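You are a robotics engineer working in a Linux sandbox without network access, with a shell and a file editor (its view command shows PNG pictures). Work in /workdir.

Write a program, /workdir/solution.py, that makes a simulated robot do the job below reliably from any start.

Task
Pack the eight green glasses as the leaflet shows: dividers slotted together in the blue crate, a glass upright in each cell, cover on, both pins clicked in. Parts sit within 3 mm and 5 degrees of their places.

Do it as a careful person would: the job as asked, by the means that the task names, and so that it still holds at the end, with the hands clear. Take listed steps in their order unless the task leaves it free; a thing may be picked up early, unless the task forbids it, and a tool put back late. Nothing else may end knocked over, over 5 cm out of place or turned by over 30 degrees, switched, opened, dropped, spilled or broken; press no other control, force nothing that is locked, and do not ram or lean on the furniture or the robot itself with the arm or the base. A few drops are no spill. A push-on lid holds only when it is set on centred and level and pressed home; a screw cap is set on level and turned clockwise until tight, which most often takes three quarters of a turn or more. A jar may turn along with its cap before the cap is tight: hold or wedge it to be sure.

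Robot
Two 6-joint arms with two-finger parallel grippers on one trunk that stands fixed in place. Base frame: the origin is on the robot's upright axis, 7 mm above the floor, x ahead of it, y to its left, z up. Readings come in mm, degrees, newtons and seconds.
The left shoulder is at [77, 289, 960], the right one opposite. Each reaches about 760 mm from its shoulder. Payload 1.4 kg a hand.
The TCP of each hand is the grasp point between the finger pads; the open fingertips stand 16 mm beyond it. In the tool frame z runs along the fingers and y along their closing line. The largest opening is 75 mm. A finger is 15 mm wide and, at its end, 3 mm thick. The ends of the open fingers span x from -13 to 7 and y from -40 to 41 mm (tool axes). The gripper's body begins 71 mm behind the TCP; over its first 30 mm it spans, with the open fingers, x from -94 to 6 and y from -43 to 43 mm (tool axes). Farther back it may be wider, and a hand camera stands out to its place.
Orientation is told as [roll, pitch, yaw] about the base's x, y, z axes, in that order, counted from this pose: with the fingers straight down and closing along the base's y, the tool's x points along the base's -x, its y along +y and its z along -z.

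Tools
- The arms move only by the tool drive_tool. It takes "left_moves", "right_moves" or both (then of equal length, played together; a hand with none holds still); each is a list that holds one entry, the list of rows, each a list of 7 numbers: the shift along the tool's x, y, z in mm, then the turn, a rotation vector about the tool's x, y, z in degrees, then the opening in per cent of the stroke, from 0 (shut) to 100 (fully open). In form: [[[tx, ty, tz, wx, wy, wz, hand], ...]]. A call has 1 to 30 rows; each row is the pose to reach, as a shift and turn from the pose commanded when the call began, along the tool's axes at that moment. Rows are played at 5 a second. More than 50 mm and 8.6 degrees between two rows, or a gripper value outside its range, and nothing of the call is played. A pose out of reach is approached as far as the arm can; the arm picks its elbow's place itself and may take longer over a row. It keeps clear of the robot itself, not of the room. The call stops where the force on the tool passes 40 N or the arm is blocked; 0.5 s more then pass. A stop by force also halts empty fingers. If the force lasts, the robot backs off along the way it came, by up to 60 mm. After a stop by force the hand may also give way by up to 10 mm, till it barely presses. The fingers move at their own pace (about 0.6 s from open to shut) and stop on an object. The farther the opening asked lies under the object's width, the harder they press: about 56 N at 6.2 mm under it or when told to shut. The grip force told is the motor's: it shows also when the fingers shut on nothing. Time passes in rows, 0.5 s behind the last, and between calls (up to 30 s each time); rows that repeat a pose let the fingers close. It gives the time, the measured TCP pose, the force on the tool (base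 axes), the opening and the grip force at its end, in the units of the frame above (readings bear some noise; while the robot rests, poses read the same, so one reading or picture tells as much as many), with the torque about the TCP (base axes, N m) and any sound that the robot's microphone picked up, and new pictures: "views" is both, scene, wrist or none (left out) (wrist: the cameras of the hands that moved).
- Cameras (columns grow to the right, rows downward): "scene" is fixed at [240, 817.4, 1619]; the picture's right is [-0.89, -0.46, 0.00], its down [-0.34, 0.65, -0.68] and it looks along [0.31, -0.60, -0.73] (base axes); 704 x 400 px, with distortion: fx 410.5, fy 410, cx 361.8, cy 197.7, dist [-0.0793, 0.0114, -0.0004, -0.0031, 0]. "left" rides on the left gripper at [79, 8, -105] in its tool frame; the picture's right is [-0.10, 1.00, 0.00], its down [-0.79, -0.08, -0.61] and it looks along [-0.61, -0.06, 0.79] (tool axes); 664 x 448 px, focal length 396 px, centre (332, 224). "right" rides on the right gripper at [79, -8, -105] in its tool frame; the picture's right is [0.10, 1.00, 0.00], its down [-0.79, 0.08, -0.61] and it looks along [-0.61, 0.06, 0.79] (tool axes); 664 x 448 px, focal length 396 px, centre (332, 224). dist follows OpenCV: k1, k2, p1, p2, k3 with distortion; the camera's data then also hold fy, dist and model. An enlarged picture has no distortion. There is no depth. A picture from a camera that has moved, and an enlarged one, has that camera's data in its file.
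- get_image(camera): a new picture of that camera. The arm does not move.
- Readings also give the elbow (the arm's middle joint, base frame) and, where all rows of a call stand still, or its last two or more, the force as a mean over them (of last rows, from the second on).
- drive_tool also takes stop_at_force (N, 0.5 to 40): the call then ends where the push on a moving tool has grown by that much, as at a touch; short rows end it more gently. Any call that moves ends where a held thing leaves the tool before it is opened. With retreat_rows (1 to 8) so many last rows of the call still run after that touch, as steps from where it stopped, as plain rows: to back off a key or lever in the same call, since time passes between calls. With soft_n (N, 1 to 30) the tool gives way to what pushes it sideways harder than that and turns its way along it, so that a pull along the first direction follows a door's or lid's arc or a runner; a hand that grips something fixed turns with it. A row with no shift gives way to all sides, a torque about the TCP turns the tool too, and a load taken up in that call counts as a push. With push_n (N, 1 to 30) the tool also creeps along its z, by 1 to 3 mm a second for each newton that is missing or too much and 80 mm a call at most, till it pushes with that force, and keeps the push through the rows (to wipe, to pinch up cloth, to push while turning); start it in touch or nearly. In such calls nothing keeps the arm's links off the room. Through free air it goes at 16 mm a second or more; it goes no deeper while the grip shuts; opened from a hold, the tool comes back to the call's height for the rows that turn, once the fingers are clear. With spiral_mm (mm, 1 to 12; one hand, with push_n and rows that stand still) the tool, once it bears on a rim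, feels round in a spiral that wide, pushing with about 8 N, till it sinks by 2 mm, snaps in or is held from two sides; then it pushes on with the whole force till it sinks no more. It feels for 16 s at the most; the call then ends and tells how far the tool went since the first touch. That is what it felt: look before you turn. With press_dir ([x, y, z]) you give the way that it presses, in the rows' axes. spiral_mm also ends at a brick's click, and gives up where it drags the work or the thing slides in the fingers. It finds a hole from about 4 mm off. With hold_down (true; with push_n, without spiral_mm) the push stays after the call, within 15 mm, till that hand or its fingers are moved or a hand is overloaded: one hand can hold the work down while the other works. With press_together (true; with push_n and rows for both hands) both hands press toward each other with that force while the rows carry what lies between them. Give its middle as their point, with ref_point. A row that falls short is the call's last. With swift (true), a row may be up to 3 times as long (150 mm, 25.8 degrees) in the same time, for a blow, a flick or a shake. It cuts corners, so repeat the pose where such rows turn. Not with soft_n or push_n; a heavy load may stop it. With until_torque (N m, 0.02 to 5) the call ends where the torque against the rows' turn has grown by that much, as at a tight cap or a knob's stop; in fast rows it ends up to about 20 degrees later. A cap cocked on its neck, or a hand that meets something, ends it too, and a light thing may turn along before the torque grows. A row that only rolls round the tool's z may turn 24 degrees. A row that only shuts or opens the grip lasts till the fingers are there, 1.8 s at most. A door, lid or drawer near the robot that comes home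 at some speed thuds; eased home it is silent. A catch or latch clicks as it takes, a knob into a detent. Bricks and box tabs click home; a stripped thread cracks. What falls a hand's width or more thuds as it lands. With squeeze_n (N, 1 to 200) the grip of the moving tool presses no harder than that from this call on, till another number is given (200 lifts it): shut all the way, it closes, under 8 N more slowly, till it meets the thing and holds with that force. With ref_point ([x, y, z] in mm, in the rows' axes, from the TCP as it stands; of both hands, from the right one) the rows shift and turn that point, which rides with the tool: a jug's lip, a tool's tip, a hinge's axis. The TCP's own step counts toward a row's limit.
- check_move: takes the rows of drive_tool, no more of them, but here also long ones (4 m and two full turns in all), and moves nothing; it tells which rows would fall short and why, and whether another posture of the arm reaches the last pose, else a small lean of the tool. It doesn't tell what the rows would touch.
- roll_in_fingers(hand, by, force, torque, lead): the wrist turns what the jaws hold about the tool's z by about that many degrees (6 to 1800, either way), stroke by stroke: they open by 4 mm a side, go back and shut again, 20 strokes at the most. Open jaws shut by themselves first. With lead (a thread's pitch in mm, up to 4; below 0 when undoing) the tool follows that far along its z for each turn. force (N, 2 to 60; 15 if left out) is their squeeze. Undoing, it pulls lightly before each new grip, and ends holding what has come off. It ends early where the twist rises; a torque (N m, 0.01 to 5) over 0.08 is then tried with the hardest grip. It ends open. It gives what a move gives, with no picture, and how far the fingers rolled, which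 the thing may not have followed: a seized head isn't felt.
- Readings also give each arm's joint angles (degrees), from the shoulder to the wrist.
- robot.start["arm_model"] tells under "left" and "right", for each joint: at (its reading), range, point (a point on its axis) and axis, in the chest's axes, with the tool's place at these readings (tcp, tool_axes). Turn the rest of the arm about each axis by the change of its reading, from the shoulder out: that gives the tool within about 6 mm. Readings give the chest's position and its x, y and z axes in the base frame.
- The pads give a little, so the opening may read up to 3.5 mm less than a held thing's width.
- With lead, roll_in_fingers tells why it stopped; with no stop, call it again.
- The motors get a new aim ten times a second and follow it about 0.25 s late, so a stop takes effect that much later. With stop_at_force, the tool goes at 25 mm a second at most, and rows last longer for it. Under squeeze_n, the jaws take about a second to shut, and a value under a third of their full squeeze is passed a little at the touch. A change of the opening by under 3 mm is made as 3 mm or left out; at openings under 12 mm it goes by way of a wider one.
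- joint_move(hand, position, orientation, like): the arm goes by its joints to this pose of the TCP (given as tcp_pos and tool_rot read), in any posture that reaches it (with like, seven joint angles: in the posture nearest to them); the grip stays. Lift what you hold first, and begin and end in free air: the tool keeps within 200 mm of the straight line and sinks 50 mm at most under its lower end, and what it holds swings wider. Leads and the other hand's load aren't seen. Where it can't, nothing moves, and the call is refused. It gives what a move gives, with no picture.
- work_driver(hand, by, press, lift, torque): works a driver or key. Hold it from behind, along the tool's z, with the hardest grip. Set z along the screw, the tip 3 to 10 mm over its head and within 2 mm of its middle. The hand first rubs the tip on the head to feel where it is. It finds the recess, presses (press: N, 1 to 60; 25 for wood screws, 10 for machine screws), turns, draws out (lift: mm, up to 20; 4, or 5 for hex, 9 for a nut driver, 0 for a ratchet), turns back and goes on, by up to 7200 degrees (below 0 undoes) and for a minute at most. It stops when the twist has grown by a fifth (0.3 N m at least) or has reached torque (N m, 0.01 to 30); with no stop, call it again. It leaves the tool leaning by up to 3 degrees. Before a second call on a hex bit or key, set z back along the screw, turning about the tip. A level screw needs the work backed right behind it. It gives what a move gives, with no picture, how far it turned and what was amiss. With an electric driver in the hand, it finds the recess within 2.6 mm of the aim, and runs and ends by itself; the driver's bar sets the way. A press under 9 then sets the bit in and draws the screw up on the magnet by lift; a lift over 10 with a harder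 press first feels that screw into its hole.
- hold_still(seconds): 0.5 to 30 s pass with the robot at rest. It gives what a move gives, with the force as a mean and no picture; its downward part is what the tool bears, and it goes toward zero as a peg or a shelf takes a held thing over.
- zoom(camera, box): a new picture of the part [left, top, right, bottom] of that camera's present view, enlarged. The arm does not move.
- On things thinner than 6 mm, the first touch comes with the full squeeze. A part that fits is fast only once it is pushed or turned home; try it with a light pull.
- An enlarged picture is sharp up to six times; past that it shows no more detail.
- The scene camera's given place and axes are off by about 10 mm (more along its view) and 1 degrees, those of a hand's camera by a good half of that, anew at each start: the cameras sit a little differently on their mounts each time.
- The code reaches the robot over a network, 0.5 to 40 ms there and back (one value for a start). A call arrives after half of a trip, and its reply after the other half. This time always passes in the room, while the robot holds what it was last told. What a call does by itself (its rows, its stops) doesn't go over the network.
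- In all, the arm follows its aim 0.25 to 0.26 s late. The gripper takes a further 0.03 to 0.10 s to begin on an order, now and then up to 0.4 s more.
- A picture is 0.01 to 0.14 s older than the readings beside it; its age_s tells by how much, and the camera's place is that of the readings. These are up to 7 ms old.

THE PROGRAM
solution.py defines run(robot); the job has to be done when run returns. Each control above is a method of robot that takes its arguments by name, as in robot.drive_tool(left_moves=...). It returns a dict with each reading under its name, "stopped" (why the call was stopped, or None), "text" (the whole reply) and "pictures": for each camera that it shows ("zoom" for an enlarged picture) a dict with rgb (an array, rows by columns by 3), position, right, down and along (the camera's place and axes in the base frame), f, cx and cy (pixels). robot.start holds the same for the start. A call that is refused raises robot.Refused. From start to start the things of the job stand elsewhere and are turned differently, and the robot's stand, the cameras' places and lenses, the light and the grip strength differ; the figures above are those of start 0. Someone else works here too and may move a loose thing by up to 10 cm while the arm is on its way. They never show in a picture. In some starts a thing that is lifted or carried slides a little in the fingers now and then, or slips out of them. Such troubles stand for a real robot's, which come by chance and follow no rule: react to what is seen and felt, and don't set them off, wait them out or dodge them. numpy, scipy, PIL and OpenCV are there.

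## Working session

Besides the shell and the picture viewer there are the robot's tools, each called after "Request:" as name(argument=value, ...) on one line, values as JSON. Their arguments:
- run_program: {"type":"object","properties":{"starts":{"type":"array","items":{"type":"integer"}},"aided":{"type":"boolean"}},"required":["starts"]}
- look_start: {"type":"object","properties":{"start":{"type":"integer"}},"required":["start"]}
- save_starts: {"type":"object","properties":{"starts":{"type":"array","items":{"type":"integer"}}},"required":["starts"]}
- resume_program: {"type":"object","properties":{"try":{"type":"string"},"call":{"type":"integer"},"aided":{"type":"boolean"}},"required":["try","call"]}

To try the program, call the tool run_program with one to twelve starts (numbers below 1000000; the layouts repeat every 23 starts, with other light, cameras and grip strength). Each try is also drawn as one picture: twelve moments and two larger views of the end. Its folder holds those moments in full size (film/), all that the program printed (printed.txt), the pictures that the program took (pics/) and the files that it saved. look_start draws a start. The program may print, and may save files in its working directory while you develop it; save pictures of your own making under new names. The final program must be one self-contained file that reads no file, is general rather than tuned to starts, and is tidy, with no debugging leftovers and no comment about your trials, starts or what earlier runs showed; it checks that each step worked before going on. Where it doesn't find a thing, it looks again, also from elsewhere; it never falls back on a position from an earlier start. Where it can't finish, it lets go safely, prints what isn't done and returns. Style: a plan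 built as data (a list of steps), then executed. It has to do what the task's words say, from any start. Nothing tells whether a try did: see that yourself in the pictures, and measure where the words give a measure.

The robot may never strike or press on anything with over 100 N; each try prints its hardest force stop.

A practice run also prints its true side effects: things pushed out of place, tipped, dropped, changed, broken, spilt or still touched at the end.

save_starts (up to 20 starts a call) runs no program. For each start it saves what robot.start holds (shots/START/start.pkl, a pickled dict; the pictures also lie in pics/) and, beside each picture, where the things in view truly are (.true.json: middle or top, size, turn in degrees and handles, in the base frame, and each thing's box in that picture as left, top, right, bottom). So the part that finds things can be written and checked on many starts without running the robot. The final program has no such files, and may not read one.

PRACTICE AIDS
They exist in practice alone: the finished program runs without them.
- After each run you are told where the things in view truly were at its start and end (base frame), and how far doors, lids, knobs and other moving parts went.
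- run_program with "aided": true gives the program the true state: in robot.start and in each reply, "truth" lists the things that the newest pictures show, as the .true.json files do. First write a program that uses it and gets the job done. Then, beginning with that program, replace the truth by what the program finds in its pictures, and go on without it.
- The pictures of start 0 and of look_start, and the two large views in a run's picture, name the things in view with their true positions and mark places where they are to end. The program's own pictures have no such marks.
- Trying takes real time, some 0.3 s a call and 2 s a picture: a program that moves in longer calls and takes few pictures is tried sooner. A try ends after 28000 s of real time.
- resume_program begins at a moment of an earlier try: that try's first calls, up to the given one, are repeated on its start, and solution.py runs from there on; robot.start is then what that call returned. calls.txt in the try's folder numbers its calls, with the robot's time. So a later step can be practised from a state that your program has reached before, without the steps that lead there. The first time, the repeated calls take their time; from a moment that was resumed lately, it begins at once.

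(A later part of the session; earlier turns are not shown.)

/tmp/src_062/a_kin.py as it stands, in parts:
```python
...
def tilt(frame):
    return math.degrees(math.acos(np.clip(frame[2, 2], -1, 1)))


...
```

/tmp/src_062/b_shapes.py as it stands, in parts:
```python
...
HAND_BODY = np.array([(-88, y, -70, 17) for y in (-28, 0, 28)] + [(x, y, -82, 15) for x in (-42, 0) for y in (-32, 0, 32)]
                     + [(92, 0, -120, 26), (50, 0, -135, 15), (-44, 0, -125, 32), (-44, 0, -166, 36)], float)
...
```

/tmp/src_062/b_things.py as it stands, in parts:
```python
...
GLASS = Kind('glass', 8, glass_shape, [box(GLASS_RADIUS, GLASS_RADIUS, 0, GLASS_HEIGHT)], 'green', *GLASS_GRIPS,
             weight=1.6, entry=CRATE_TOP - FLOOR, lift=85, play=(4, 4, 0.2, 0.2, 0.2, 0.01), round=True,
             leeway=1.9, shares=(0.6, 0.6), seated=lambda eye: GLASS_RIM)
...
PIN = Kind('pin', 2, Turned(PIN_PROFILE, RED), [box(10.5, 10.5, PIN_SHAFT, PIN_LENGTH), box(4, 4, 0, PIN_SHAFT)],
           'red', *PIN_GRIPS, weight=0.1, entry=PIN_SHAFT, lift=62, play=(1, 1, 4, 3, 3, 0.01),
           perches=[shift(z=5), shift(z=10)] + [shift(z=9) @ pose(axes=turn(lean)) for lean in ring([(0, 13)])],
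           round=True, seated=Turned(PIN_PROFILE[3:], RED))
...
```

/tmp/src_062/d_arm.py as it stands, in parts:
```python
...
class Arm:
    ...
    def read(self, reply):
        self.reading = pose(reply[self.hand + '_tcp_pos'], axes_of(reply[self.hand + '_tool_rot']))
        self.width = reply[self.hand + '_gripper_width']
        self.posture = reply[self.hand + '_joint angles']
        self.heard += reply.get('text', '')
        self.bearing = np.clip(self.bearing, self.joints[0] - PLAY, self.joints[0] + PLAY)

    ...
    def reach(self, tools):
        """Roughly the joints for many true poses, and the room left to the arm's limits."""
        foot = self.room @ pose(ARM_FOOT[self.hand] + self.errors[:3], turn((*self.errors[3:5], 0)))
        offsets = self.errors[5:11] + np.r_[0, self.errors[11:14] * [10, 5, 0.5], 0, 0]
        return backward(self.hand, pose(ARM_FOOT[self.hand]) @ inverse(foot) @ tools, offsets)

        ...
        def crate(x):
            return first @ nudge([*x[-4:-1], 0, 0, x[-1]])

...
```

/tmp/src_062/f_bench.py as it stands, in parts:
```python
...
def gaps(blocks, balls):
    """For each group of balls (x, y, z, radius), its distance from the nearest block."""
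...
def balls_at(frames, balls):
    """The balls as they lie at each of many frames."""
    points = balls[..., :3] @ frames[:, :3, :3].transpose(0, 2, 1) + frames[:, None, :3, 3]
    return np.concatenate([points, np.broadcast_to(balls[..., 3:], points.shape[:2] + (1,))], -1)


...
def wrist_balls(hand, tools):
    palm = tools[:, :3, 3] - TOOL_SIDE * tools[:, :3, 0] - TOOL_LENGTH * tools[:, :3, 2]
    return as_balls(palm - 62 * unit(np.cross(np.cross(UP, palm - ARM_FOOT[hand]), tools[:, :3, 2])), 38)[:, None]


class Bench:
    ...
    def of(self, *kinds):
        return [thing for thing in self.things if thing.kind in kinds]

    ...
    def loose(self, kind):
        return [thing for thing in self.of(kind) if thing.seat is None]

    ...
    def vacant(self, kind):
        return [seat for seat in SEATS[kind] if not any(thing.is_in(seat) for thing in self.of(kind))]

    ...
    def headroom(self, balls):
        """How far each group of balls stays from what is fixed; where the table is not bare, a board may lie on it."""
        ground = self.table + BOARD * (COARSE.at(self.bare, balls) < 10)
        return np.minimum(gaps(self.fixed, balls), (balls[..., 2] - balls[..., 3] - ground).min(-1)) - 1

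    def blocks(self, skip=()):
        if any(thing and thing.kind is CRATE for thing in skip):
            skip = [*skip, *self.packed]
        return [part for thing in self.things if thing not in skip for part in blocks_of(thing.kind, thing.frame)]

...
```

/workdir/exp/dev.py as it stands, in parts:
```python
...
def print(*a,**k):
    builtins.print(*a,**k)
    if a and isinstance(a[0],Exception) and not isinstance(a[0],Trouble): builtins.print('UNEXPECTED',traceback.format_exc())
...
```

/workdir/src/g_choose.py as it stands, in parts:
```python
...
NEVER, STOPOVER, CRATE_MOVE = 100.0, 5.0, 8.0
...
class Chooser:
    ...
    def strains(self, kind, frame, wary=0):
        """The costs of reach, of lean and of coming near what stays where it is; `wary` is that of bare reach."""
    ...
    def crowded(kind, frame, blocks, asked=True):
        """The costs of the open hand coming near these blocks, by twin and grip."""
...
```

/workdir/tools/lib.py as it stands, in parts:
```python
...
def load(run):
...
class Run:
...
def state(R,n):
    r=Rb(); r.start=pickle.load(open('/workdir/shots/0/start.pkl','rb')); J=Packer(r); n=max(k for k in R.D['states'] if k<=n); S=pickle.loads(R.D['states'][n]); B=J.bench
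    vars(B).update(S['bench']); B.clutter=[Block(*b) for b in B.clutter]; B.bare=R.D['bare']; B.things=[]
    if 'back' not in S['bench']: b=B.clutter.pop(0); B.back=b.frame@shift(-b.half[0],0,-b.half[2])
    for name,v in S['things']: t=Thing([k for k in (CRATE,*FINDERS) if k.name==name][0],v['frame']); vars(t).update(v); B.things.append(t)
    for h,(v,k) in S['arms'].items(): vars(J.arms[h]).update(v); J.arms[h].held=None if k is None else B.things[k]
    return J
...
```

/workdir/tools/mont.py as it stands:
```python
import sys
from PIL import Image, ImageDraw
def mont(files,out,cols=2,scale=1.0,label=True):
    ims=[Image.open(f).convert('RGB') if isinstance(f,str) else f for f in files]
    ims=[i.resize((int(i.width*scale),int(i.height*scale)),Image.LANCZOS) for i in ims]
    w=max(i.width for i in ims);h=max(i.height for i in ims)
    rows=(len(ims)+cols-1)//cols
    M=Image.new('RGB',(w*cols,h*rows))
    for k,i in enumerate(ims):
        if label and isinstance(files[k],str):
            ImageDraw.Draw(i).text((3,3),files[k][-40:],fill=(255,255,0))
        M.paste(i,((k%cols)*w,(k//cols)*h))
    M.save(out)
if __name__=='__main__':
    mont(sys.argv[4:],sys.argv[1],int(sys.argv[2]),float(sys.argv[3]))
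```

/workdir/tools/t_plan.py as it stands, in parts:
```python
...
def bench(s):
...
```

View /workdir/view/a.png

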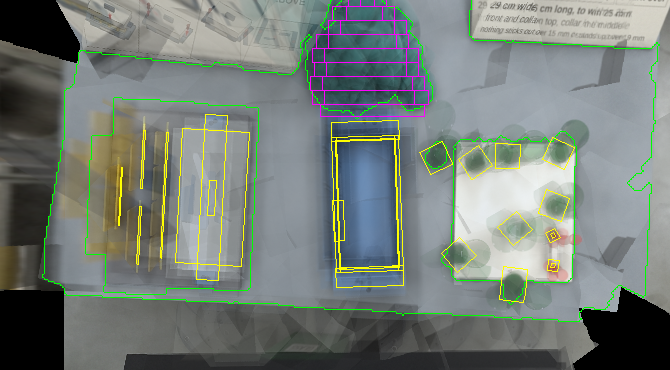

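```bash
cd /workdir && cat src/b_things.py; cat > /tmp/t2.py <<'E'
exec(open('/workdir/tools/lib.py').read())
R=Run('runs/071_start143')
J=state(R,556); B=J.bench; C=J.chooser
pin=B.loose(PIN)[0]
print(PIN.holds.shape)
for s in B.vacant(PIN):
    g=B.crate.frame@s; st=C.strains(PIN,g); cr=C.crowded(PIN,g,B.blocks([pin]))
    print(g[:3,3])
    for tw,gr in np.argwhere(cr<NEVER):
        T=g@PIN.holds[tw,gr]
        if st[:,tw,gr].min()<NEVER or gr in (0,1,2,3):
          print(tw,gr,'lean %.0f'%(180-tilt(T)),'z',T[:3,2],'y',T[:3,1],'crowd %.1f'%cr[tw,gr],'strain',st[:,tw,gr],'room',[round(float(a.reach(T)[1]),1) for a in C.arms],'head %.1f'%B.headroom(balls_at(T[None],HAND_BODY))[0],
            'wrist',[round(float(gaps(B.blocks([pin]),wrist_balls(a.hand,T[None]))[0]),1) for a in C.arms])
E
python3 /tmp/t2.py | head -120
```

```text
# ---------------------------------------------------------------- kinds of things

SPARE = 7.0  # how much wider than the thing the fingers open where room is short


def grips(places, leans):
    """Tool poses on a thing: at these (x, z) places, closing along its y and leaning camera-down about that line."""
    return np.array([shift(x, 0, z) @ spin(y=-lean) @ pose(axes=FINGERS_DOWN) for x, z in places for lean in leans])


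def bite(tools, depth):
    """The same grips, drawn back till the fingertips reach `depth` under each place."""
    lowest = (tools[:, 2, :3] @ FINGER_BACK.T).min(1)
    return np.array([tool @ shift(z=(depth + low) / -tool[2, 2]) for tool, low in zip(tools, lowest)])


def ring(levels, count=8):
    return np.concatenate([circle(UP * z, radius, 1, ANY, count).points for z, radius in levels])


def lattice(low, high, step=34.0):
    return np.array(list(itertools.product(*(np.linspace(a, b, 1 + math.ceil((b - a) / step))
                                             for a, b in zip(low, high)))))


@dataclass(eq=False)
class Kind:
    """What a sort of thing looks like, how much room it takes and how it is handled."""
    name: str
    count: int
    shape: object
    bulk: list
    colour: str
    grips: object = ()
    widths: object = 0.0  # between the fingers, for each grip
    qualms: object = 0.0  # how much worse than the best each grip is
    weight: float = 0.0
    entry: float = 0.0  # how far over its seat it meets the seat's rim
    lift: float = 0.0  # how far it goes straight up and down
    aside: float = 0.0  # how far from its plane a camera has to be to see it well
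    play: tuple = (2.5, 2.5, 1, 0.7, 0.7, 0.7)  # how it can be shifted and turned in its seat
    perches: tuple = ()  # how it can be stuck over its seat
    leeway: float = 2.3  # how far it may be seen off its seat before it is put in anew
    shares: tuple = (0.45, 0.85)  # of its edges that must show in the hand for it to be seen, and to be seen well
    round: bool = False
    seated: object = None  # what shows of it in its seat, where that is not all of it
    opaque: object = None  # the corners of what can't be seen through, where that is not all of it

    def __post_init__(self):
        self.hull = np.concatenate([ring([(low[2], high[0]), (high[2], high[0])], 12) if self.round
                                    else lattice(low, high) for low, high in self.bulk])
        self.opaque = self.hull if self.opaque is None else self.opaque
        self.seated = self.seated or self.shape
        self.middle = (self.hull.min(0) + self.hull.max(0)) / 2
        self.twins = np.array([spin(z=angle) for angle in range(0, 360, 10 if self.round else 180)])
        self.holds = self.twins[:, None] @ np.reshape(self.grips, (-1, 4, 4))
        self.widths, self.qualms = (np.broadcast_to(values, len(self.grips)) for values in (self.widths, self.qualms))

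    def centred(self, frame):
        """What shows of a thing that is turned like this frame, as a shape about its middle."""
        return placed(GLASS_PATCH if self is GLASS and tilt(frame) > 35 else self.shape, pose(-self.middle))


def divider(name, count, half, slots, slots_up, offsets):
    places = [(x, DIVIDER_HEIGHT - 8) for x in offsets]
    deep, shallow = (bite(grips(places, range(-30, 41, 5)), depth) for depth in (14, 8))
    tools = np.r_[deep, shallow]
    qualms = 0.2 * (tools[:, 0, 3] / 30) ** 2 + np.repeat([0, 0.7], len(deep))
    return Kind(name, count, divider_shape(half, slots, slots_up), [box(half, 1.5, 0, DIVIDER_HEIGHT)], 'yellow', tools,
                widths=3, qualms=qualms, weight=half / 300, entry=CRATE_TOP - FLOOR, lift=66, aside=64,
                play=(0.3, 0.6, 3, 0.1, 2, 0.4), perches=[shift(z=height) for height in (5, 12, 20, 28)],
                seated=divider_top(half))


def round_grips(depth, *groups):
    """Grips, widths and qualms from groups of them; the fingertips reach `depth` beyond the thing's axis."""
    rows = ((tool @ shift(1.3, 0, depth - 16), *rest) for tools, *rest in groups for tool in tools)
    return map(np.array, zip(*rows))


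def endwise(length, off_axis):
    return [shift(z=length / 2) @ spin(x=way) @ shift(z=-off_axis) for way in (90, -90)], length


ACROSS = (75, 90, 105, -75, -90, -105)
GLASS_GRIPS = round_grips(
    12.5, (grips([(0, GLASS_HEIGHT - 8)], range(-55, 81, 5)), 48.5, 0),
    # for a glass that has fallen over:
    (grips([(0, 20)], ACROSS), 46, 2), (grips([(0, 46)], ACROSS), 48, 2),
    (grips([(0, 12)], (130, 139, 150, -130)), 45.4, 2), (*endwise(GLASS_HEIGHT, 16), 3),
    (grips([(-5, 3)], (138,)), 45, 8), (grips([(5, 63)], (-38,)), 48.5, 8))
PIN_GRIPS = round_grips(
    6.5, (grips([(0, 29)], (15, 30, 40, 46, 50, 55, 60, 125, -125, *ACROSS)), 21, 0),
    (grips([(0, 39)], (-56, -62, -68)), 21, 0), (grips([(0, 39)], (-45, -50)), 21, 0.5),
    (grips([(0, 29)], (0, -15)), 21, 0.8),  # the head hides the tip from the camera
    # for a pin that lies hemmed in or stands on its head:
    (grips([(0, 19), (0, 39)], ACROSS), 20.5, 1.5), (*endwise(PIN_LENGTH, 0), 2),
    (grips([(0, 7)], (*ACROSS[3:], 125, 135, -135, -145)), 7.9, 2))
PIN_TOUCHES = np.concatenate([  # the shut fingers' lowest corner bears on the middle of the head
    grips([(0, PIN_LENGTH)], [lean]) @ shift(-np.clip(lean / 2, -5, 5), 0, -16) for lean in range(-35, 56, 5)])

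LONG = divider('long divider', 1, LONG_HALF, (PITCH, 0, -PITCH), True, (-38, -28, 26, 36))
SHORT = divider('short divider', 3, SHORT_HALF, (0,), False, (-36, -28, -20))
GLASS = Kind('glass', 8, glass_shape, [box(GLASS_RADIUS, GLASS_RADIUS, 0, GLASS_HEIGHT)], 'green', *GLASS_GRIPS,
             weight=1.6, entry=CRATE_TOP - FLOOR, lift=85, play=(4, 4, 0.2, 0.2, 0.2, 0.01), round=True,
             leeway=1.9, shares=(0.6, 0.6), seated=lambda eye: GLASS_RIM)
COVER = Kind('cover', 1, cover_shape(),
             [box(COVER_LENGTH, COVER_WIDTH, 0, COVER_HEIGHT), box(CRATE_LENGTH, TAB_WIDTH, 0, TAB),
              box(HANDLE_LENGTH, 7, COVER_HEIGHT, HANDLE_TOP)], 'blue',
             bite(grips([(0, HANDLE_TOP - 10)], range(-30, 46, 5)), 9),
             widths=14, weight=2.0, entry=CRATE_TOP - LEDGE, lift=55, play=(3, 3, 3, 2, 2, 1),
             perches=[shift(z=10)] + [shift(z=5) @ spin(2 * x, y) for x, y, _ in ring([(0, 2.1)], 4)],
             opaque=corners(*box(HANDLE_LENGTH, 7, COVER_HEIGHT, HANDLE_TOP)))
PIN = Kind('pin', 2, Turned(PIN_PROFILE, RED), [box(10.5, 10.5, PIN_SHAFT, PIN_LENGTH), box(4, 4, 0, PIN_SHAFT)],
           'red', *PIN_GRIPS, weight=0.1, entry=PIN_SHAFT, lift=62, play=(1, 1, 4, 3, 3, 0.01),
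           perches=[shift(z=5), shift(z=10)] + [shift(z=9) @ pose(axes=turn(lean)) for lean in ring([(0, 13)])],
           round=True, seated=Turned(PIN_PROFILE[3:], RED))
PIN_HEAD = Kind('pin', 0, PIN.shape, PIN.bulk, 'red', PIN_TOUCHES, widths=-SPARE, lift=30, round=True)
CRATE = Kind('crate', 1, EMPTY_CRATE, [box(CRATE_BODY, CRATE_WIDTH, 0, FLOOR), *EMPTY_CRATE.blocks], 'blue',
             shift(y=(INNER_WIDTH + CRATE_WIDTH) / 2) @ bite(grips([(-40, 38), (24, 38)], range(-20, 41, 10)), 24),
             widths=10.5, weight=4.4, lift=25)
HOLDER = Kind('pin holder', 1, holder_shape(), [box(*HOLDER_SIZE[:2], 0, HOLDER_SIZE[2])], 'white')
SEATS = {  # where the parts go, in the crate's frame
    LONG: [shift(z=FLOOR)],
    SHORT: [shift(k * PITCH, 0, FLOOR) @ spin(z=90) for k in (-1, 0, 1)],
    GLASS: [shift(x, y, FLOOR) for x in (-96, -32, 32, 96) for y in (-30, 30)],
    COVER: [shift(z=LEDGE)],
    PIN: [shift(x, 0, LEDGE + TAB - PIN_SHAFT) for x in (-HOLE, HOLE)],
}


class Thing:
    def __init__(self, kind, frame):
        if kind.round:
            frame = frame @ spin(z=math.degrees(math.atan2(frame[2, 1], frame[2, 0])))  # its y is level
        self.kind, self.frame = kind, frame
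        self.seat = None  # its pose in the crate's frame, once it is there
        self.leeway = kind.leeway
        self.clicked = False
        self.looks = 0  # each close look at it is from another side
        self.qualms = 0.0  # about the ways of taking it that have failed

    @property
    def middle(self):
        return apply(self.frame, self.kind.middle)

    @property
    def hull(self):
        return apply(self.frame, self.kind.hull)

    def best_side(self, place):
        """The direction from which it is best seen by an arm that stands at this place."""
        return UP + self.frame[:3, 1] * np.sign(self.frame[:3, 1] @ (place - self.middle)) * self.kind.aside / 120

    def shun(self, hold):
        alike = np.linalg.norm((self.kind.holds - hold) * [1, 1, 1, 0.04], axis=(2, 3)) < 0.7
        self.qualms = self.qualms + 1.5 * alike

    def is_at(self, other):
        return self.kind is other.kind and np.linalg.norm(self.middle - other.middle) < 18

    def is_in(self, seat):
        return self.seat is not None and np.allclose(self.seat[:3, 3], seat[:3, 3])

    def contains(self, point):
        size = np.maximum(self.kind.hull.max(0) - self.kind.middle, 14) * 1.1
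        return (abs(apply(inverse(self.frame), point) - self.kind.middle) < size).all()
(36, 43, 4, 4)
[278.86 -42.09 760.45]
0 0 lean 15 z [ 0.26  0.01 -0.97] y [-0.04  1.   -0.  ] crowd 2.9 strain [100.35 100.32] room [56.2, 57.8] head -44.1 wrist [162.0, 162.0]
0 1 lean 30 z [ 0.5   0.01 -0.86] y [-0.04  1.   -0.  ] crowd 0.8 strain [100.87 100.87] room [52.2, 46.5] head -65.9 wrist [162.0, 162.0]
0 2 lean 40 z [ 0.64  0.02 -0.76] y [-0.04  1.   -0.  ] crowd 0.9 strain [101.43 101.44] room [49.8, 39.8] head -75.0 wrist [162.0, 162.0]
0 3 lean 46 z [ 0.72  0.02 -0.69] y [-0.04  1.   -0.  ] crowd 1.0 strain [101.84 101.86] room [47.6, 36.4] head -64.9 wrist [162.0, 162.0]
1 1 lean 30 z [ 0.49  0.1  -0.87] y [-0.21  0.98 -0.  ] crowd 1.2 strain [100.95 100.82] room [40.6, 43.4] head -62.8 wrist [162.0, 162.0]
1 2 lean 40 z [ 0.63  0.13 -0.76] y [-0.21  0.98 -0.  ] crowd 0.9 strain [101.53 101.38] room [36.6, 35.3] head -71.7 wrist [162.0, 162.0]
1 3 lean 46 z [ 0.71  0.15 -0.69] y [-0.21  0.98 -0.  ] crowd 1.0 strain [101.95 101.79] room [34.0, 30.8] head -65.0 wrist [162.0, 162.0]
2 1 lean 30 z [ 0.47  0.18 -0.87] y [-0.37  0.93 -0.  ] crowd 3.5 strain [101.04 100.78] room [29.0, 41.1] head -55.3 wrist [162.0, 162.0]
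2 2 lean 40 z [ 0.6   0.24 -0.77] y [-0.37  0.93 -0.  ] crowd 0.9 strain [101.65 101.33] room [23.6, 31.7] head -63.8 wrist [162.0, 162.0]
2 3 lean 46 z [ 0.67  0.27 -0.69] y [-0.37  0.93 -0.  ] crowd 1.0 strain [102.09 101.76] room [19.7, 26.6] head -65.1 wrist [162.0, 162.0]
3 2 lean 40 z [ 0.55  0.34 -0.77] y [-0.53  0.85 -0.  ] crowd 2.1 strain [101.86 101.29] room [11.1, 29.3] head -51.5 wrist [162.0, 162.0]
3 3 lean 46 z [ 0.61  0.38 -0.69] y [-0.53  0.85 -0.  ] crowd 1.6 strain [102.47 101.75] room [6.5, 23.7] head -54.2 wrist [162.0, 162.0]
4 2 lean 40 z [ 0.48  0.43 -0.77] y [-0.67  0.74 -0.  ] crowd 4.6 strain [100.   101.27] room [-0.4, 28.0] head -35.3 wrist [162.0, 162.0]
4 3 lean 46 z [ 0.54  0.48 -0.7 ] y [-0.67  0.74 -0.  ] crowd 3.2 strain [100.   101.77] room [-5.3, 22.2] head -37.7 wrist [162.0, 162.0]
5 3 lean 46 z [ 0.44  0.56 -0.7 ] y [-0.79  0.62 -0.  ] crowd 5.3 strain [100.   101.77] room [-15.6, 22.0] head -17.5 wrist [162.0, 162.0]
17 0 lean 15 z [-0.25  0.03 -0.97] y [-0.14 -0.99  0.  ] crowd 3.5 strain [100. 100.] room [-11.7, -7.8] head 22.0 wrist [162.0, 162.0]
18 0 lean 15 z [-0.26 -0.01 -0.97] y [ 0.04 -1.    0.  ] crowd 1.2 strain [100. 100.] room [-1.7, -17.8] head 24.4 wrist [162.0, 162.0]
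18 20 lean 0 z [ 0. -0. -1.] y [ 0.04 -1.    0.  ] crowd 0.3 strain [  5.89 100.8 ] room [5.5, -10.7] head 0.9 wrist [162.0, 162.0]
19 0 lean 15 z [-0.25 -0.06 -0.97] y [ 0.21 -0.98  0.  ] crowd 3.5 strain [  0.94 100.  ] room [8.5, -27.7] head 20.9 wrist [162.0, 162.0]
23 21 lean 15 z [ 0.16  0.2  -0.97] y [ 0.79 -0.62  0.  ] crowd 4.6 strain [  3.56 100.8 ] room [35.5, -56.8] head 2.3 wrist [162.0, 162.0]
31 3 lean 46 z [ 0.48 -0.54 -0.69] y [ 0.74  0.67 -0.  ] crowd 5.3 strain [101.49 100.  ] room [33.9, -0.6] head -26.0 wrist [162.0, 162.0]
32 2 lean 40 z [ 0.51 -0.4  -0.76] y [ 0.62  0.79 -0.  ] crowd 4.6 strain [101.17 101.81] room [41.8, 16.3] head -42.3 wrist [162.0, 162.0]
32 3 lean 46 z [ 0.57 -0.45 -0.69] y [ 0.62  0.79 -0.  ] crowd 3.2 strain [101.52 102.33] room [36.1, 11.5] head -44.8 wrist [162.0, 162.0]
33 2 lean 40 z [ 0.57 -0.3  -0.76] y [ 0.47  0.88 -0.  ] crowd 2.1 strain [101.22 101.66] room [44.8, 28.9] head -57.0 wrist [162.0, 162.0]
33 3 lean 46 z [ 0.64 -0.34 -0.69] y [ 0.47  0.88 -0.  ] crowd 1.6 strain [101.59 102.11] room [39.6, 25.0] head -59.8 wrist [162.0, 162.0]
34 1 lean 30 z [ 0.48 -0.16 -0.86] y [ 0.31  0.95 -0.  ] crowd 3.5 strain [100.77 100.97] room [57.2, 46.3] head -58.8 wrist [162.0, 162.0]
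34 2 lean 40 z [ 0.61 -0.2  -0.76] y [ 0.31  0.95 -0.  ] crowd 0.9 strain [101.29 101.57] room [49.0, 42.1] head -67.5 wrist [162.0, 162.0]
34 3 lean 46 z [ 0.69 -0.22 -0.69] y [ 0.31  0.95 -0.  ] crowd 1.0 strain [101.67 102.  ] room [44.6, 39.4] head -64.7 wrist [162.0, 162.0]
35 1 lean 30 z [ 0.5  -0.07 -0.86] y [ 0.14  0.99 -0.  ] crowd 1.2 strain [100.82 100.92] room [60.8, 50.1] head -64.5 wrist [162.0, 162.0]
35 2 lean 40 z [ 0.64 -0.09 -0.76] y [ 0.14  0.99 -0.  ] crowd 0.9 strain [101.36 101.51] room [54.3, 45.4] head -73.5 wrist [162.0, 162.0]
35 3 lean 46 z [ 0.71 -0.1  -0.69] y [ 0.14  0.99 -0.  ] crowd 1.0 strain [101.76 101.93] room [50.9, 43.1] head -64.8 wrist [162.0, 162.0]
[583.47 -31.37 761.26]
0 0 lean 15 z [ 0.26  0.01 -0.97] y [-0.04  1.   -0.  ] crowd 1.2 strain [100. 100.] room [-56.1, -50.4] head 0.9 wrist [162.0, 162.0]
1 0 lean 15 z [ 0.26  0.05 -0.97] y [-0.21  0.98 -0.  ] crowd 3.5 strain [100. 100.] room [-58.3, -49.2] head -2.0 wrist [162.0, 162.0]
13 3 lean 46 z [-0.48  0.53 -0.7 ] y [-0.74 -0.67  0.  ] crowd 5.3 strain [100. 100.] room [-212.8, -121.9] head -54.6 wrist [162.0, 162.0]
14 2 lean 40 z [-0.5   0.39 -0.77] y [-0.62 -0.79  0.  ] crowd 4.6 strain [100. 100.] room [-193.2, -129.6] head -69.6 wrist [162.0, 162.0]
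14 3 lean 46 z [-0.57  0.44 -0.7 ] y [-0.62 -0.79  0.  ] crowd 3.2 strain [100. 100.] room [-216.2, -143.9] head -72.3 wrist [162.0, 162.0]
15 2 lean 40 z [-0.57  0.3  -0.77] y [-0.47 -0.88  0.  ] crowd 2.1 strain [100. 100.] room [-193.2, -146.2] head -83.1 wrist [162.0, 162.0]
15 3 lean 46 z [-0.63  0.33 -0.7 ] y [-0.47 -0.88  0.  ] crowd 1.6 strain [100. 100.] room [-216.3, -163.0] head -86.1 wrist [162.0, 162.0]
16 1 lean 30 z [-0.47  0.15 -0.87] y [-0.31 -0.95  0.  ] crowd 3.5 strain [100. 100.] room [-151.4, -128.8] head -83.4 wrist [162.0, 162.0]
16 2 lean 40 z [-0.61  0.2  -0.77] y [-0.31 -0.95  0.  ] crowd 0.9 strain [100. 100.] room [-190.3, -160.2] head -92.3 wrist [162.0, 162.0]
16 3 lean 46 z [-0.68  0.22 -0.7 ] y [-0.31 -0.95  0.  ] crowd 1.0 strain [100. 100.] room [-212.9, -179.1] head -95.5 wrist [162.0, 162.0]
17 1 lean 30 z [-0.49  0.07 -0.87] y [-0.14 -0.99  0.  ] crowd 1.2 strain [100. 100.] room [-147.3, -136.8] head -87.8 wrist [162.0, 162.0]
17 2 lean 40 z [-0.63  0.09 -0.77] y [-0.14 -0.99  0.  ] crowd 0.9 strain [100. 100.] room [-184.4, -171.5] head -97.0 wrist [162.0, 162.0]
17 3 lean 46 z [-0.71  0.1  -0.7 ] y [-0.14 -0.99  0.  ] crowd 1.0 strain [100. 100.] room [-206.2, -192.1] head -100.3 wrist [162.0, 162.0]
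18 0 lean 15 z [-0.26 -0.01 -0.97] y [ 0.04 -1.    0.  ] crowd 2.9 strain [100. 100.] room [-90.0, -87.6] head -65.9 wrist [162.0, 162.0]
18 1 lean 30 z [-0.5  -0.02 -0.87] y [ 0.04 -1.    0.  ] crowd 0.8 strain [100. 100.] room [-141.0, -143.0] head -87.9 wrist [162.0, 162.0]
18 2 lean 40 z [-0.64 -0.03 -0.77] y [ 0.04 -1.    0.  ] crowd 0.9 strain [100. 100.] room [-175.7, -180.1] head -97.1 wrist [162.0, 162.0]
18 3 lean 46 z [-0.72 -0.03 -0.7 ] y [ 0.04 -1.    0.  ] crowd 1.0 strain [100. 100.] room [-196.2, -201.9] head -100.4 wrist [162.0, 162.0]
19 1 lean 30 z [-0.49 -0.11 -0.87] y [ 0.21 -0.98  0.  ] crowd 1.2 strain [100. 100.] room [-132.8, -147.0] head -83.5 wrist [162.0, 162.0]
19 2 lean 40 z [-0.63 -0.14 -0.77] y [ 0.21 -0.98  0.  ] crowd 0.9 strain [100. 100.] room [-164.2, -185.8] head -92.4 wrist [162.0, 162.0]
19 3 lean 46 z [-0.7  -0.15 -0.7 ] y [ 0.21 -0.98  0.  ] crowd 1.0 strain [100. 100.] room [-183.0, -208.5] head -95.6 wrist [162.0, 162.0]
20 1 lean 30 z [-0.46 -0.19 -0.87] y [ 0.37 -0.93  0.  ] crowd 3.5 strain [100. 100.] room [-122.8, -149.0] head -74.8 wrist [162.0, 162.0]
20 2 lean 40 z [-0.59 -0.24 -0.77] y [ 0.37 -0.93  0.  ] crowd 0.9 strain [100. 100.] room [-149.9, -188.6] head -83.2 wrist [162.0, 162.0]
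20 3 lean 46 z [-0.66 -0.27 -0.7 ] y [ 0.37 -0.93  0.  ] crowd 1.0 strain [100. 100.] room [-166.7, -211.7] head -86.2 wrist [162.0, 162.0]
21 2 lean 40 z [-0.54 -0.34 -0.77] y [ 0.53 -0.85  0.  ] crowd 2.1 strain [100. 100.] room [-133.2, -188.5] head -69.7 wrist [162.0, 162.0]
21 3 lean 46 z [-0.61 -0.38 -0.69] y [ 0.53 -0.85  0.  ] crowd 1.6 strain [100. 100.] room [-147.3, -211.5] head -72.5 wrist [162.0, 162.0]
22 2 lean 40 z [-0.48 -0.43 -0.77] y [ 0.67 -0.74  0.  ] crowd 4.6 strain [100. 100.] room [-114.2, -185.4] head -52.4 wrist [162.0, 162.0]
22 3 lean 46 z [-0.53 -0.48 -0.69] y [ 0.67 -0.74  0.  ] crowd 3.2 strain [100. 100.] room [-125.1, -208.0] head -54.8 wrist [162.0, 162.0]
23 3 lean 46 z [-0.44 -0.57 -0.69] y [ 0.79 -0.62  0.  ] crowd 5.3 strain [100. 100.] room [-100.4, -201.1] head -33.7 wrist [162.0, 162.0]
35 0 lean 15 z [ 0.26 -0.04 -0.97] y [ 0.14  0.99 -0.  ] crowd 3.5 strain [100. 100.] room [-54.3, -52.0] head 0.9 wrist [162.0, 162.0]
```

```bash
cd /workdir && cat > /tmp/t3.py <<'E'
exec(open('/workdir/tools/lib.py').read())
R=Run('runs/071_start143')
last=None
for k,d in enumerate(R.P[:72]):
    now=sorted([tuple(t['centre'])+(t['tilt'],) for t in d['truth'] or [] if 'dessert' in t['name']])
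    if len(now)>=6 and now!=last: print(k,d['n'],now); last=now
J=state(R,86)
for t in J.bench.of(GLASS): print(t.middle,tilt(t.frame))
E
python3 /tmp/t3.py; grep -h "crate_move" runs/*_start120/out.txt runs/*_start5/out.txt runs/*_start28/out.txt runs/*_start51/out.txt | grep -v None; grep -n "" src/h_scene.py | cut -d: -f2- 
```

```text
0 6 [(264.0, -332.0, 771.0, 18), (329.0, -223.0, 774.0, 0), (380.0, -335.0, 774.0, 0), (426.0, -414.0, 774.0, 0), (511.0, -257.0, 774.0, 0), (521.0, -182.0, 766.0, 0), (523.0, -323.0, 774.0, 0), (530.0, -423.0, 774.0, 0)]
[ 513.95 -251.36  775.01] 0.18259242172404955
[ 427.8  -409.47  776.67] 0.6163978619972504
[ 329.83 -218.23  777.7 ] 1.1426256647298172
[ 526.33 -316.52  777.29] 0.14807896363818898
[ 522.51 -173.99  771.6 ] 0.5871674115197224
[ 532.14 -418.11  776.96] 0.5366630327575777
[ 381.83 -330.45  778.  ] 0.5689830811473414
[ 269.2  -328.46  773.15] 17.642734149184
[91 162s p40] crate_move -> (1, array([-58.6,  33.6,   0. ,   0. ,   0. , -67.8]))
[97 170s p42] crate_move -> (Move(cost=np.float64(0.7035652391888325), arm=np.int64(0), twin=np.int64(0), grip=np.int64(3), goal_twin=np.int64(1)), array([-42.3,  17.6,   0. ,   0. ,   0. , -55.7]))
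[84 145s p35] crate_move -> (Move(cost=np.float64(0.30208794846880016), arm=np.int64(0), twin=np.int64(0), grip=np.int64(3), goal_twin=np.int64(1)), array([-42.1,  33.2,  -0. ,   0. ,   0. , -61.8]))
[83 143s p35] crate_move -> (0, array([-58.2,  33.8,  -0. ,   0. ,   0. , -67.8]))
[85 145s p36] crate_move -> (0, array([-57.9,  33.9,   0. ,   0. ,   0. , -61.9]))

# ---------------------------------------------------------------- getting to know the scene

CRATE_POINTS = np.array([(x, y, LEDGE) for x in np.linspace(-1, 1, 7) * CRATE_LENGTH for y in (-CRATE_WIDTH, CRATE_WIDTH)])
SIDES = np.array([(0, 0, 0), (-0.35, 0, 0), (0.2, 0.3, 0), (0.2, -0.3, 0)])
SURVEY = [(340, 0), (560, 0), (560, 220), (340, 220), (320, 440), (540, 440)]
REST = {'left': forward('left', [75, 5, 100, 75, 0, 0]), 'right': forward('right', [-75, 5, 100, 75, 0, 0])}


class Scout:
    """Keeps the bench up to date with the hands' cameras."""

    def __init__(self, robot):
        self.robot = robot
        self.arms = {hand: Arm(robot, hand) for hand in HANDS}
        self.bench = Bench()
        self.busy = None

    def use(self, hand):
        """The arm that works next; the other one goes to rest."""
        arm = self.arms[hand]
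        if self.busy not in (None, arm):
            self.rest(self.busy)
        self.busy = arm
        return arm

    def rest(self, arm):
        self.bench.travel(arm, arm.tool_at(backward(arm.hand, REST[arm.hand])[0]))
        self.busy = None

    def wake(self):
        for arm in self.arms.values():
            arm.relax()
            self.rest(arm)

    def search_crate(self, arm, near=None):
        spots = [(450, 0), (450, 220), (450, -220), (350, 0), (560, 0), (400, 400), (400, -400)]
        for x, y in ([] if near is None else [near[:2, 3]]) + spots:
            picture = self.bench.look(arm, apply(shift(x, y, self.bench.table) @ spin(z=90), CRATE_POINTS), (430,))
            found = find_crate(picture, self.bench.table, self.bench.crate_shape(), 6)
            if found:
                return picture, found
        raise Trouble('the crate is not to be seen')

    def calibrate(self, arm, near=None):
        """Looks at the crate from many sides to learn where this hand and its camera truly are."""
        picture, found = self.search_crate(arm, near)
        fingers, sightings, visited, refused = False, [], [], 0
        for _ in range(30):
            if found:
                seen = inverse(picture.eye) @ found.frame
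                fingers = fingers or arm.find_fingers()
                crate = levelled(found.frame)
            if found and fingers:
                sightings.append(arm.sighting(seen, found.spread))
                crate, misses = arm.calibrate(sightings)
                if len(sightings) > 5 and misses.max() > 9:
                    del sightings[misses.argmax()]
                    refused += 1
                    if refused % 3 == 0:  # the crate has been moved meanwhile
                        sightings, crate = [], levelled(found.frame)
                elif len(sightings) == 10:
                    return crate
            visited.append(arm.joints)
            tools, joints, share, _ = self.bench.views(arm, apply(crate, CRATE_POINTS), (250, 310, 380),
                                                       leans=(0, 15, 30, 42))
            novelty = np.min([np.linalg.norm((joints - old) * [2, 1, 0.7, 1, 1, 0.4], axis=1) for old in visited], 0)
            merit = novelty + 150 * np.minimum(share, 0.85) - 0.25 * abs(joints - arm.joints).max(1)
            self.bench.travel(arm, tools[merit.argmax()])
            picture = arm.picture()
            found = fit([picture], EMPTY_CRATE, crate, (8, 8, 8, 2, 2, 2), (8, 5, 3.5, 2.5, 2.5))
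            if found.share < 0.8:
                found = find_crate(picture, crate[2, 3], EMPTY_CRATE, 4)
        raise Trouble(f'the {arm.hand} arm could not be calibrated')

    def get_ready(self):
        """Calibrates both arms and gives them one room, in which they see the crate at the same place."""
        self.wake()
        crates = {}
        for hand in HANDS:
            crates[hand] = self.calibrate(self.use(hand), crates.get('left'))
        for hand in HANDS * 2:
            now = facing(levelled(self.search_crate(self.use(hand), crates[hand])[1].frame), crates[hand])
            if np.hypot(*(apply(now, CRATE_POINTS) - apply(crates[hand], CRATE_POINTS)).T[:2]).max() < 6:
                break
            crates[hand] = now
        place = (crates['left'][:3, 3] + crates['right'][:3, 3]) / 2
        crate = pose(place, crates['left'][:3, :3]) @ spin(z=wrap(heading(crates['right']) - heading(crates['left']), 180) / 2)
        for hand, arm in self.arms.items():
            arm.room = facing(crate, crates[hand]) @ inverse(crates[hand])
        self.bench.table, self.bench.things = place[2], [Thing(CRATE, crate)]
        self.bench.unseen(place[0] + 40)
        return True

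    def sweep(self, hand, height, spots):
        """Pictures of this hand's side of the bench; a spot is how far ahead, and how far beside the crate."""
        arm = self.use(hand)
        arm.grip(0)
        for ahead, beside in spots:
            middle = (ahead, self.bench.crate.frame[1, 3] + beside * np.sign(ARM_FOOT[hand][1]), self.bench.table)
            points = lattice(*box(0.3 * height, 0.3 * height, 0, 0), 50) + middle
            if len(self.bench.views(arm, points, (height,), pixel=(0, -55))[0]):
                yield self.bench.look(arm, points, (height,), pixel=(0, -55))

    def survey(self):
        bench = self.bench
        albums = [list(self.sweep(hand, 440, SURVEY)) for hand in HANDS]
        for kind in FINDERS:
            bench.things += find(kind, albums[0] + albums[1], bench.table, bench.things)[:kind.count]
        for kind in (LONG, SHORT, COVER, GLASS):
            self.search(kind)
        bench.map_table(albums)
        return True

    def search(self, kind):
        """Looks where a thing fell, then all over the bench from nearer and nearer, till none of its kind is missing."""
        def looks():
            if kind in bench.fallen:
                points = lattice(*box(90, 90, 0, 0), 45) + [*bench.fallen[kind][:2], bench.table + 30]
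                arm = self.use(nearest_hand(bench.fallen[kind]))
                arm.opening = STROKE
                yield from (bench.look(arm, points, (330, 380), UP + side) for side in SIDES)
            for height, hand in itertools.product((380, 290), HANDS[::-1] if kind.round else HANDS):
                yield from self.sweep(hand, height, [(ahead, beside + height - 380) for beside in range(0, 700, 170)
                                                     for ahead in (260, 440, 620)[::1 if beside % 340 else -1]])

        bench = self.bench
        for picture in looks() if bench.missing(kind) else ():
            self.review(picture, kind)
            if not bench.missing(kind):
                break

    def review(self, picture, kind, focus=None):
        """Updates the loose things of a kind from a picture, which may have been aimed at one of them."""
        bench, unseen, new = self.bench, self.bench.loose(kind), []
        for found in find(kind, [picture], bench.table, [thing for thing in bench.things if thing not in unseen]):
            same = [thing for thing in unseen if thing.is_at(found)]
            if not same:
                new.append(found)
                continue
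            unseen.remove(same[0])
            if same[0] is focus or picture.sees(found.hull).mean() > 0.9:
                same[0].frame = found.frame
        for found in new:
            moved = [thing for thing in unseen if thing is not focus and np.linalg.norm(thing.middle - found.middle) < 130]
            if moved and not bench.missing(kind) and picture.sees(found.hull).mean() > 0.7:
                gone = max(moved, key=lambda thing: picture.sees(thing.hull).mean())
                unseen.remove(gone)
                bench.things.remove(gone)
            if bench.missing(kind):
                bench.things.append(found)
        if kind in bench.fallen and bench.missing(kind):
            rest = picture.without([thing.hull for thing in bench.things if FINDERS.get(thing.kind) is FINDERS[kind]])
            bench.things += find(kind, [rest], bench.table, bench.things, find_fallen)[:1]

    def inspect(self, arm, thing):
        """Looks closely at a loose thing and at what lies around it; tells whether it is still there."""
        bench, kind, arm.opening = self.bench, thing.kind, STROKE
        distance = 190 + 0.4 * np.ptp(kind.hull[:, 0])
        for side in np.roll(SIDES, -thing.looks, 0)[:3]:
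            picture = bench.look(arm, thing.hull, (distance, distance + 50), thing.best_side(ARM_FOOT[arm.hand]) + side)
            thing.looks += 1
            if any(map(thing.is_at, find(kind, [picture], bench.table))) or self.see_thing(picture, thing, 6, 0.7):
                break
        else:
            bench.lose(thing, thing.frame)
        for other in FINDERS:
            if any(gaps(blocks_of(other, near.frame), as_balls(thing.hull)[None])[0] < 110
                   for near in bench.loose(other)) or (other, kind) == (HOLDER, PIN):
                self.review(picture, other, thing)
        return thing in bench.things

    def see_thing(self, picture, thing, slack, least=0.55):
        """Updates a thing's pose from a picture; tells whether it is within `slack` mm of where it was."""
        kind = thing.kind
        if kind is CRATE or thing.seat is not None:
            return self.see_crate(self.busy, picture, slack, least)
        centre = pose(kind.middle)
        turns = [1.2, 1.2, 0.01] if kind.round else [0.2, 0.1, 0.4]
        aside = ring([(0, 1.4 * slack), (0, 2.4 * slack)]) @ picture.eye[:3, :3].T @ thing.frame[:3, :3]
        jumps = [pose(spot) for spot in aside] + [shift(x) for x in (-9, -5, 5, 9) if slack > 4]
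        found = refit(picture, kind.centred(thing.frame), thing.frame @ centre, slack,
                      np.array([1, 1, 1, *turns]) * slack / 2, jumps, 0.08 if slack > 4 else 0.2)
        if found.share < least or found.count < 30 * least:
            return False
        thing.frame = found.frame @ inverse(centre)
        return True

    def see_crate(self, arm, picture, slack, least=0.55):
        """Updates the crate's pose from a picture; tells whether it is within `slack` mm of where it was."""
        hulls = [apply(arm.tool @ arm.hold, arm.held.kind.opaque)] if arm.held else []
        jumps = [pose(spot) for spot in ring([(0, min(2 * slack, 9))]) if slack > 1]
        found = refit(picture.without(hulls), self.bench.crate_shape(), self.bench.crate.frame, slack,
                      np.array([1, 1, 1, 0.2, 0.2, 0.3]) * slack / 2, jumps)
        if found.share < least or found.count < 45 * least:
            return False
        self.bench.set_crate(found.frame)
        return True

    def locate_crate(self, arm):
        """Finds the crate anew, wherever it may be; gives the picture that shows it."""
        crate = self.bench.crate
        picture = self.bench.look(arm, apply(crate.frame, CRATE_POINTS), (290, 350))
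        if not self.see_crate(arm, picture, 10, 0.7):
            picture, found = self.search_crate(arm, crate.frame)
            self.bench.set_crate(found.frame)
        return picture

    def seat_seen(self, picture, thing):
        """Where the picture shows a packed thing, in the crate's frame, or None."""
        kind, crate = thing.kind, self.bench.crate.frame
        found = refit(picture, kind.seated, thing.frame, 5, kind.play, kind.perches)
        if found.share < 0.5 or found.count < (22 if kind is GLASS else 10):
            return None
        if kind is COVER:
            crate = shift(z=self.bench.table - crate[2, 3]) @ levelled(crate)
            crate = refit(picture, CRATE_FLANGES, crate, 4, (2, 2, 1, 0.4, 0.4, 0.7)).frame
        return inverse(crate) @ found.frame

    def confirm(self, arm, thing, picture=None):
        """Gives the frame in which a packed thing is seen. If it sits amiss, that is noted; if it is not seen, it is lost."""
        def looks():
            yield from [picture] if picture else []
            for side in SIDES:
                arm.opening = STROKE
                look = self.bench.look(arm, thing.hull, (250, 300), thing.best_side(ARM_FOOT[arm.hand]) + side)
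                yield look if self.see_crate(arm, look, 7) else self.locate_crate(arm)

        seen, amiss = None, False
        for look in looks():
            seen = self.seat_seen(look, thing)
            if seen is not None:
                miss = np.linalg.norm(difference(thing.seat, seen).reshape(2, 3), axis=1).max()
                amiss = thing.kind is not PIN and miss > thing.leeway
                if look is not picture or not amiss:
                    break
        if seen is None:
            self.bench.lose(thing, thing.frame)
            raise Trouble(f'the {thing.kind.name} does not show in its seat')
        if amiss:
            thing.seat, thing.frame = seen, self.bench.crate.frame @ seen
        thing.leeway += 0.2
        return self.bench.crate.frame @ seen
```

```bash
cd /workdir && cat runs/071_start143/printed.txt | head; head -12 runs/071_start143/calls.txt | cut -c1-200; ls runs/071_start143/film | head -20; cat > /tmp/t3.py <<'E'
exec(open('/workdir/tools/lib.py').read())
for r in ('runs/071_start143',sorted(glob.glob('runs/*_start120'))[0]):
    R=Run(r)
    for k in (0,1,12,30):
        print(r,k,R.P[k]['n'],R.P[k]['t'])
        for t in sorted(R.P[k]['truth'] or [],key=lambda t:(t['name'],t['centre'])): 
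            if k in (0,) or 'board' in t['name'] : print('   ',t['name'],t['centre'],t['yaw'],t['tilt'])
E
python3 /tmp/t3.py; python3 -c "
import json,glob
for f in glob.glob('/workdir/shots/5/pics/*scene*.true.json'):
    d=json.load(open(f))
    for t in (d if isinstance(d,list) else d['things']): print(t['name'],t.get('centre'),t.get('yaw'),t.get('tilt'))
"
```

```text
1 0.8 s joint_move
2 3.9 s drive_tool
3 4.6 s joint_move
4 7.7 s drive_tool
5 11.3 s drive_tool
6 11.3 s get_image
7 11.5 s get_image
8 18.1 s drive_tool
9 19.2 s drive_tool
10 19.2 s get_image
11 22.2 s drive_tool
12 22.2 s get_image
00_0s.png
01_99s.png
02_213s.png
03_512s.png
04_874s.png
05_1199s.png
06_1640s.png
07_2237s.png
08_2898s.png
09_3561s.png
10_4155s.png
11_4663s.png
runs/071_start143 0 6 11.3
    blue glass crate [432.0, -42.0, 756.0] -179.0 0
    clear crate cover [439.0, 269.0, 774.0] -4.0 0
    green dessert glass [264.0, -332.0, 771.0] 174.0 18
    green dessert glass [329.0, -223.0, 774.0] 68.0 0
    green dessert glass [380.0, -335.0, 774.0] -144.0 0
    green dessert glass [426.0, -414.0, 774.0] -92.0 0
    green dessert glass [511.0, -257.0, 774.0] -92.0 0
    green dessert glass [521.0, -182.0, 766.0] -33.0 0
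    green dessert glass [523.0, -323.0, 774.0] -93.0 0
    green dessert glass [530.0, -423.0, 774.0] -69.0 0
    long divider [445.0, 365.0, 761.0] -4.0 0
    red locking pin [306.0, -410.0, 763.0] -92.0 0
    red locking pin [366.0, -412.0, 763.0] -92.0 0
    short divider [373.0, 411.0, 761.0] -4.0 0
    short divider [450.0, 448.0, 761.0] -4.0 0
    short divider [523.0, 402.0, 761.0] -4.0 0
runs/071_start143 1 7 11.3
runs/071_start143 12 32 58.0
runs/071_start143 30 70 119.5
runs/052_start120 0 6 11.4
    blue glass crate [432.0, -42.0, 768.0] -179.0 0
    clear crate cover [439.0, 269.0, 786.0] -4.0 0
    green dessert glass [264.0, -332.0, 784.0] 174.0 18
    green dessert glass [329.0, -223.0, 787.0] 68.0 0
    green dessert glass [380.0, -335.0, 787.0] -144.0 0
    green dessert glass [426.0, -414.0, 787.0] -92.0 0
    green dessert glass [511.0, -257.0, 787.0] -92.0 0
    green dessert glass [521.0, -182.0, 779.0] -33.0 0
    green dessert glass [523.0, -323.0, 787.0] -93.0 0
    green dessert glass [530.0, -423.0, 787.0] -69.0 0
    long divider [445.0, 365.0, 773.0] -4.0 0
    red locking pin [306.0, -410.0, 775.0] -92.0 0
    red locking pin [366.0, -412.0, 775.0] -92.0 0
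    short divider [373.0, 411.0, 773.0] -4.0 0
    short divider [450.0, 448.0, 773.0] -4.0 0
    short divider [523.0, 402.0, 773.0] -4.0 0
runs/052_start120 1 8 14.8
runs/052_start120 12 30 54.0
runs/052_start120 30 69 129.5
blue glass crate [432.0, -42.0, 757.0] -179.0 0
long divider [445.0, 365.0, 762.0] -4.0 0
short divider [523.0, 402.0, 762.0] -4.0 0
short divider [373.0, 411.0, 762.0] -4.0 0
short divider [450.0, 448.0, 762.0] -4.0 0
green dessert glass [511.0, -257.0, 775.0] -92.0 0
green dessert glass [523.0, -323.0, 775.0] -93.0 0
green dessert glass [530.0, -423.0, 775.0] -69.0 0
green dessert glass [521.0, -182.0, 767.0] -33.0 0
green dessert glass [380.0, -335.0, 775.0] -144.0 0
green dessert glass [426.0, -414.0, 775.0] -92.0 0
green dessert glass [329.0, -223.0, 775.0] 68.0 0
green dessert glass [264.0, -332.0, 772.0] 174.0 18
clear crate cover [439.0, 269.0, 774.0] -4.0 0
red locking pin [366.0, -412.0, 764.0] -92.0 0
red locking pin [306.0, -410.0, 764.0] -92.0 0
```

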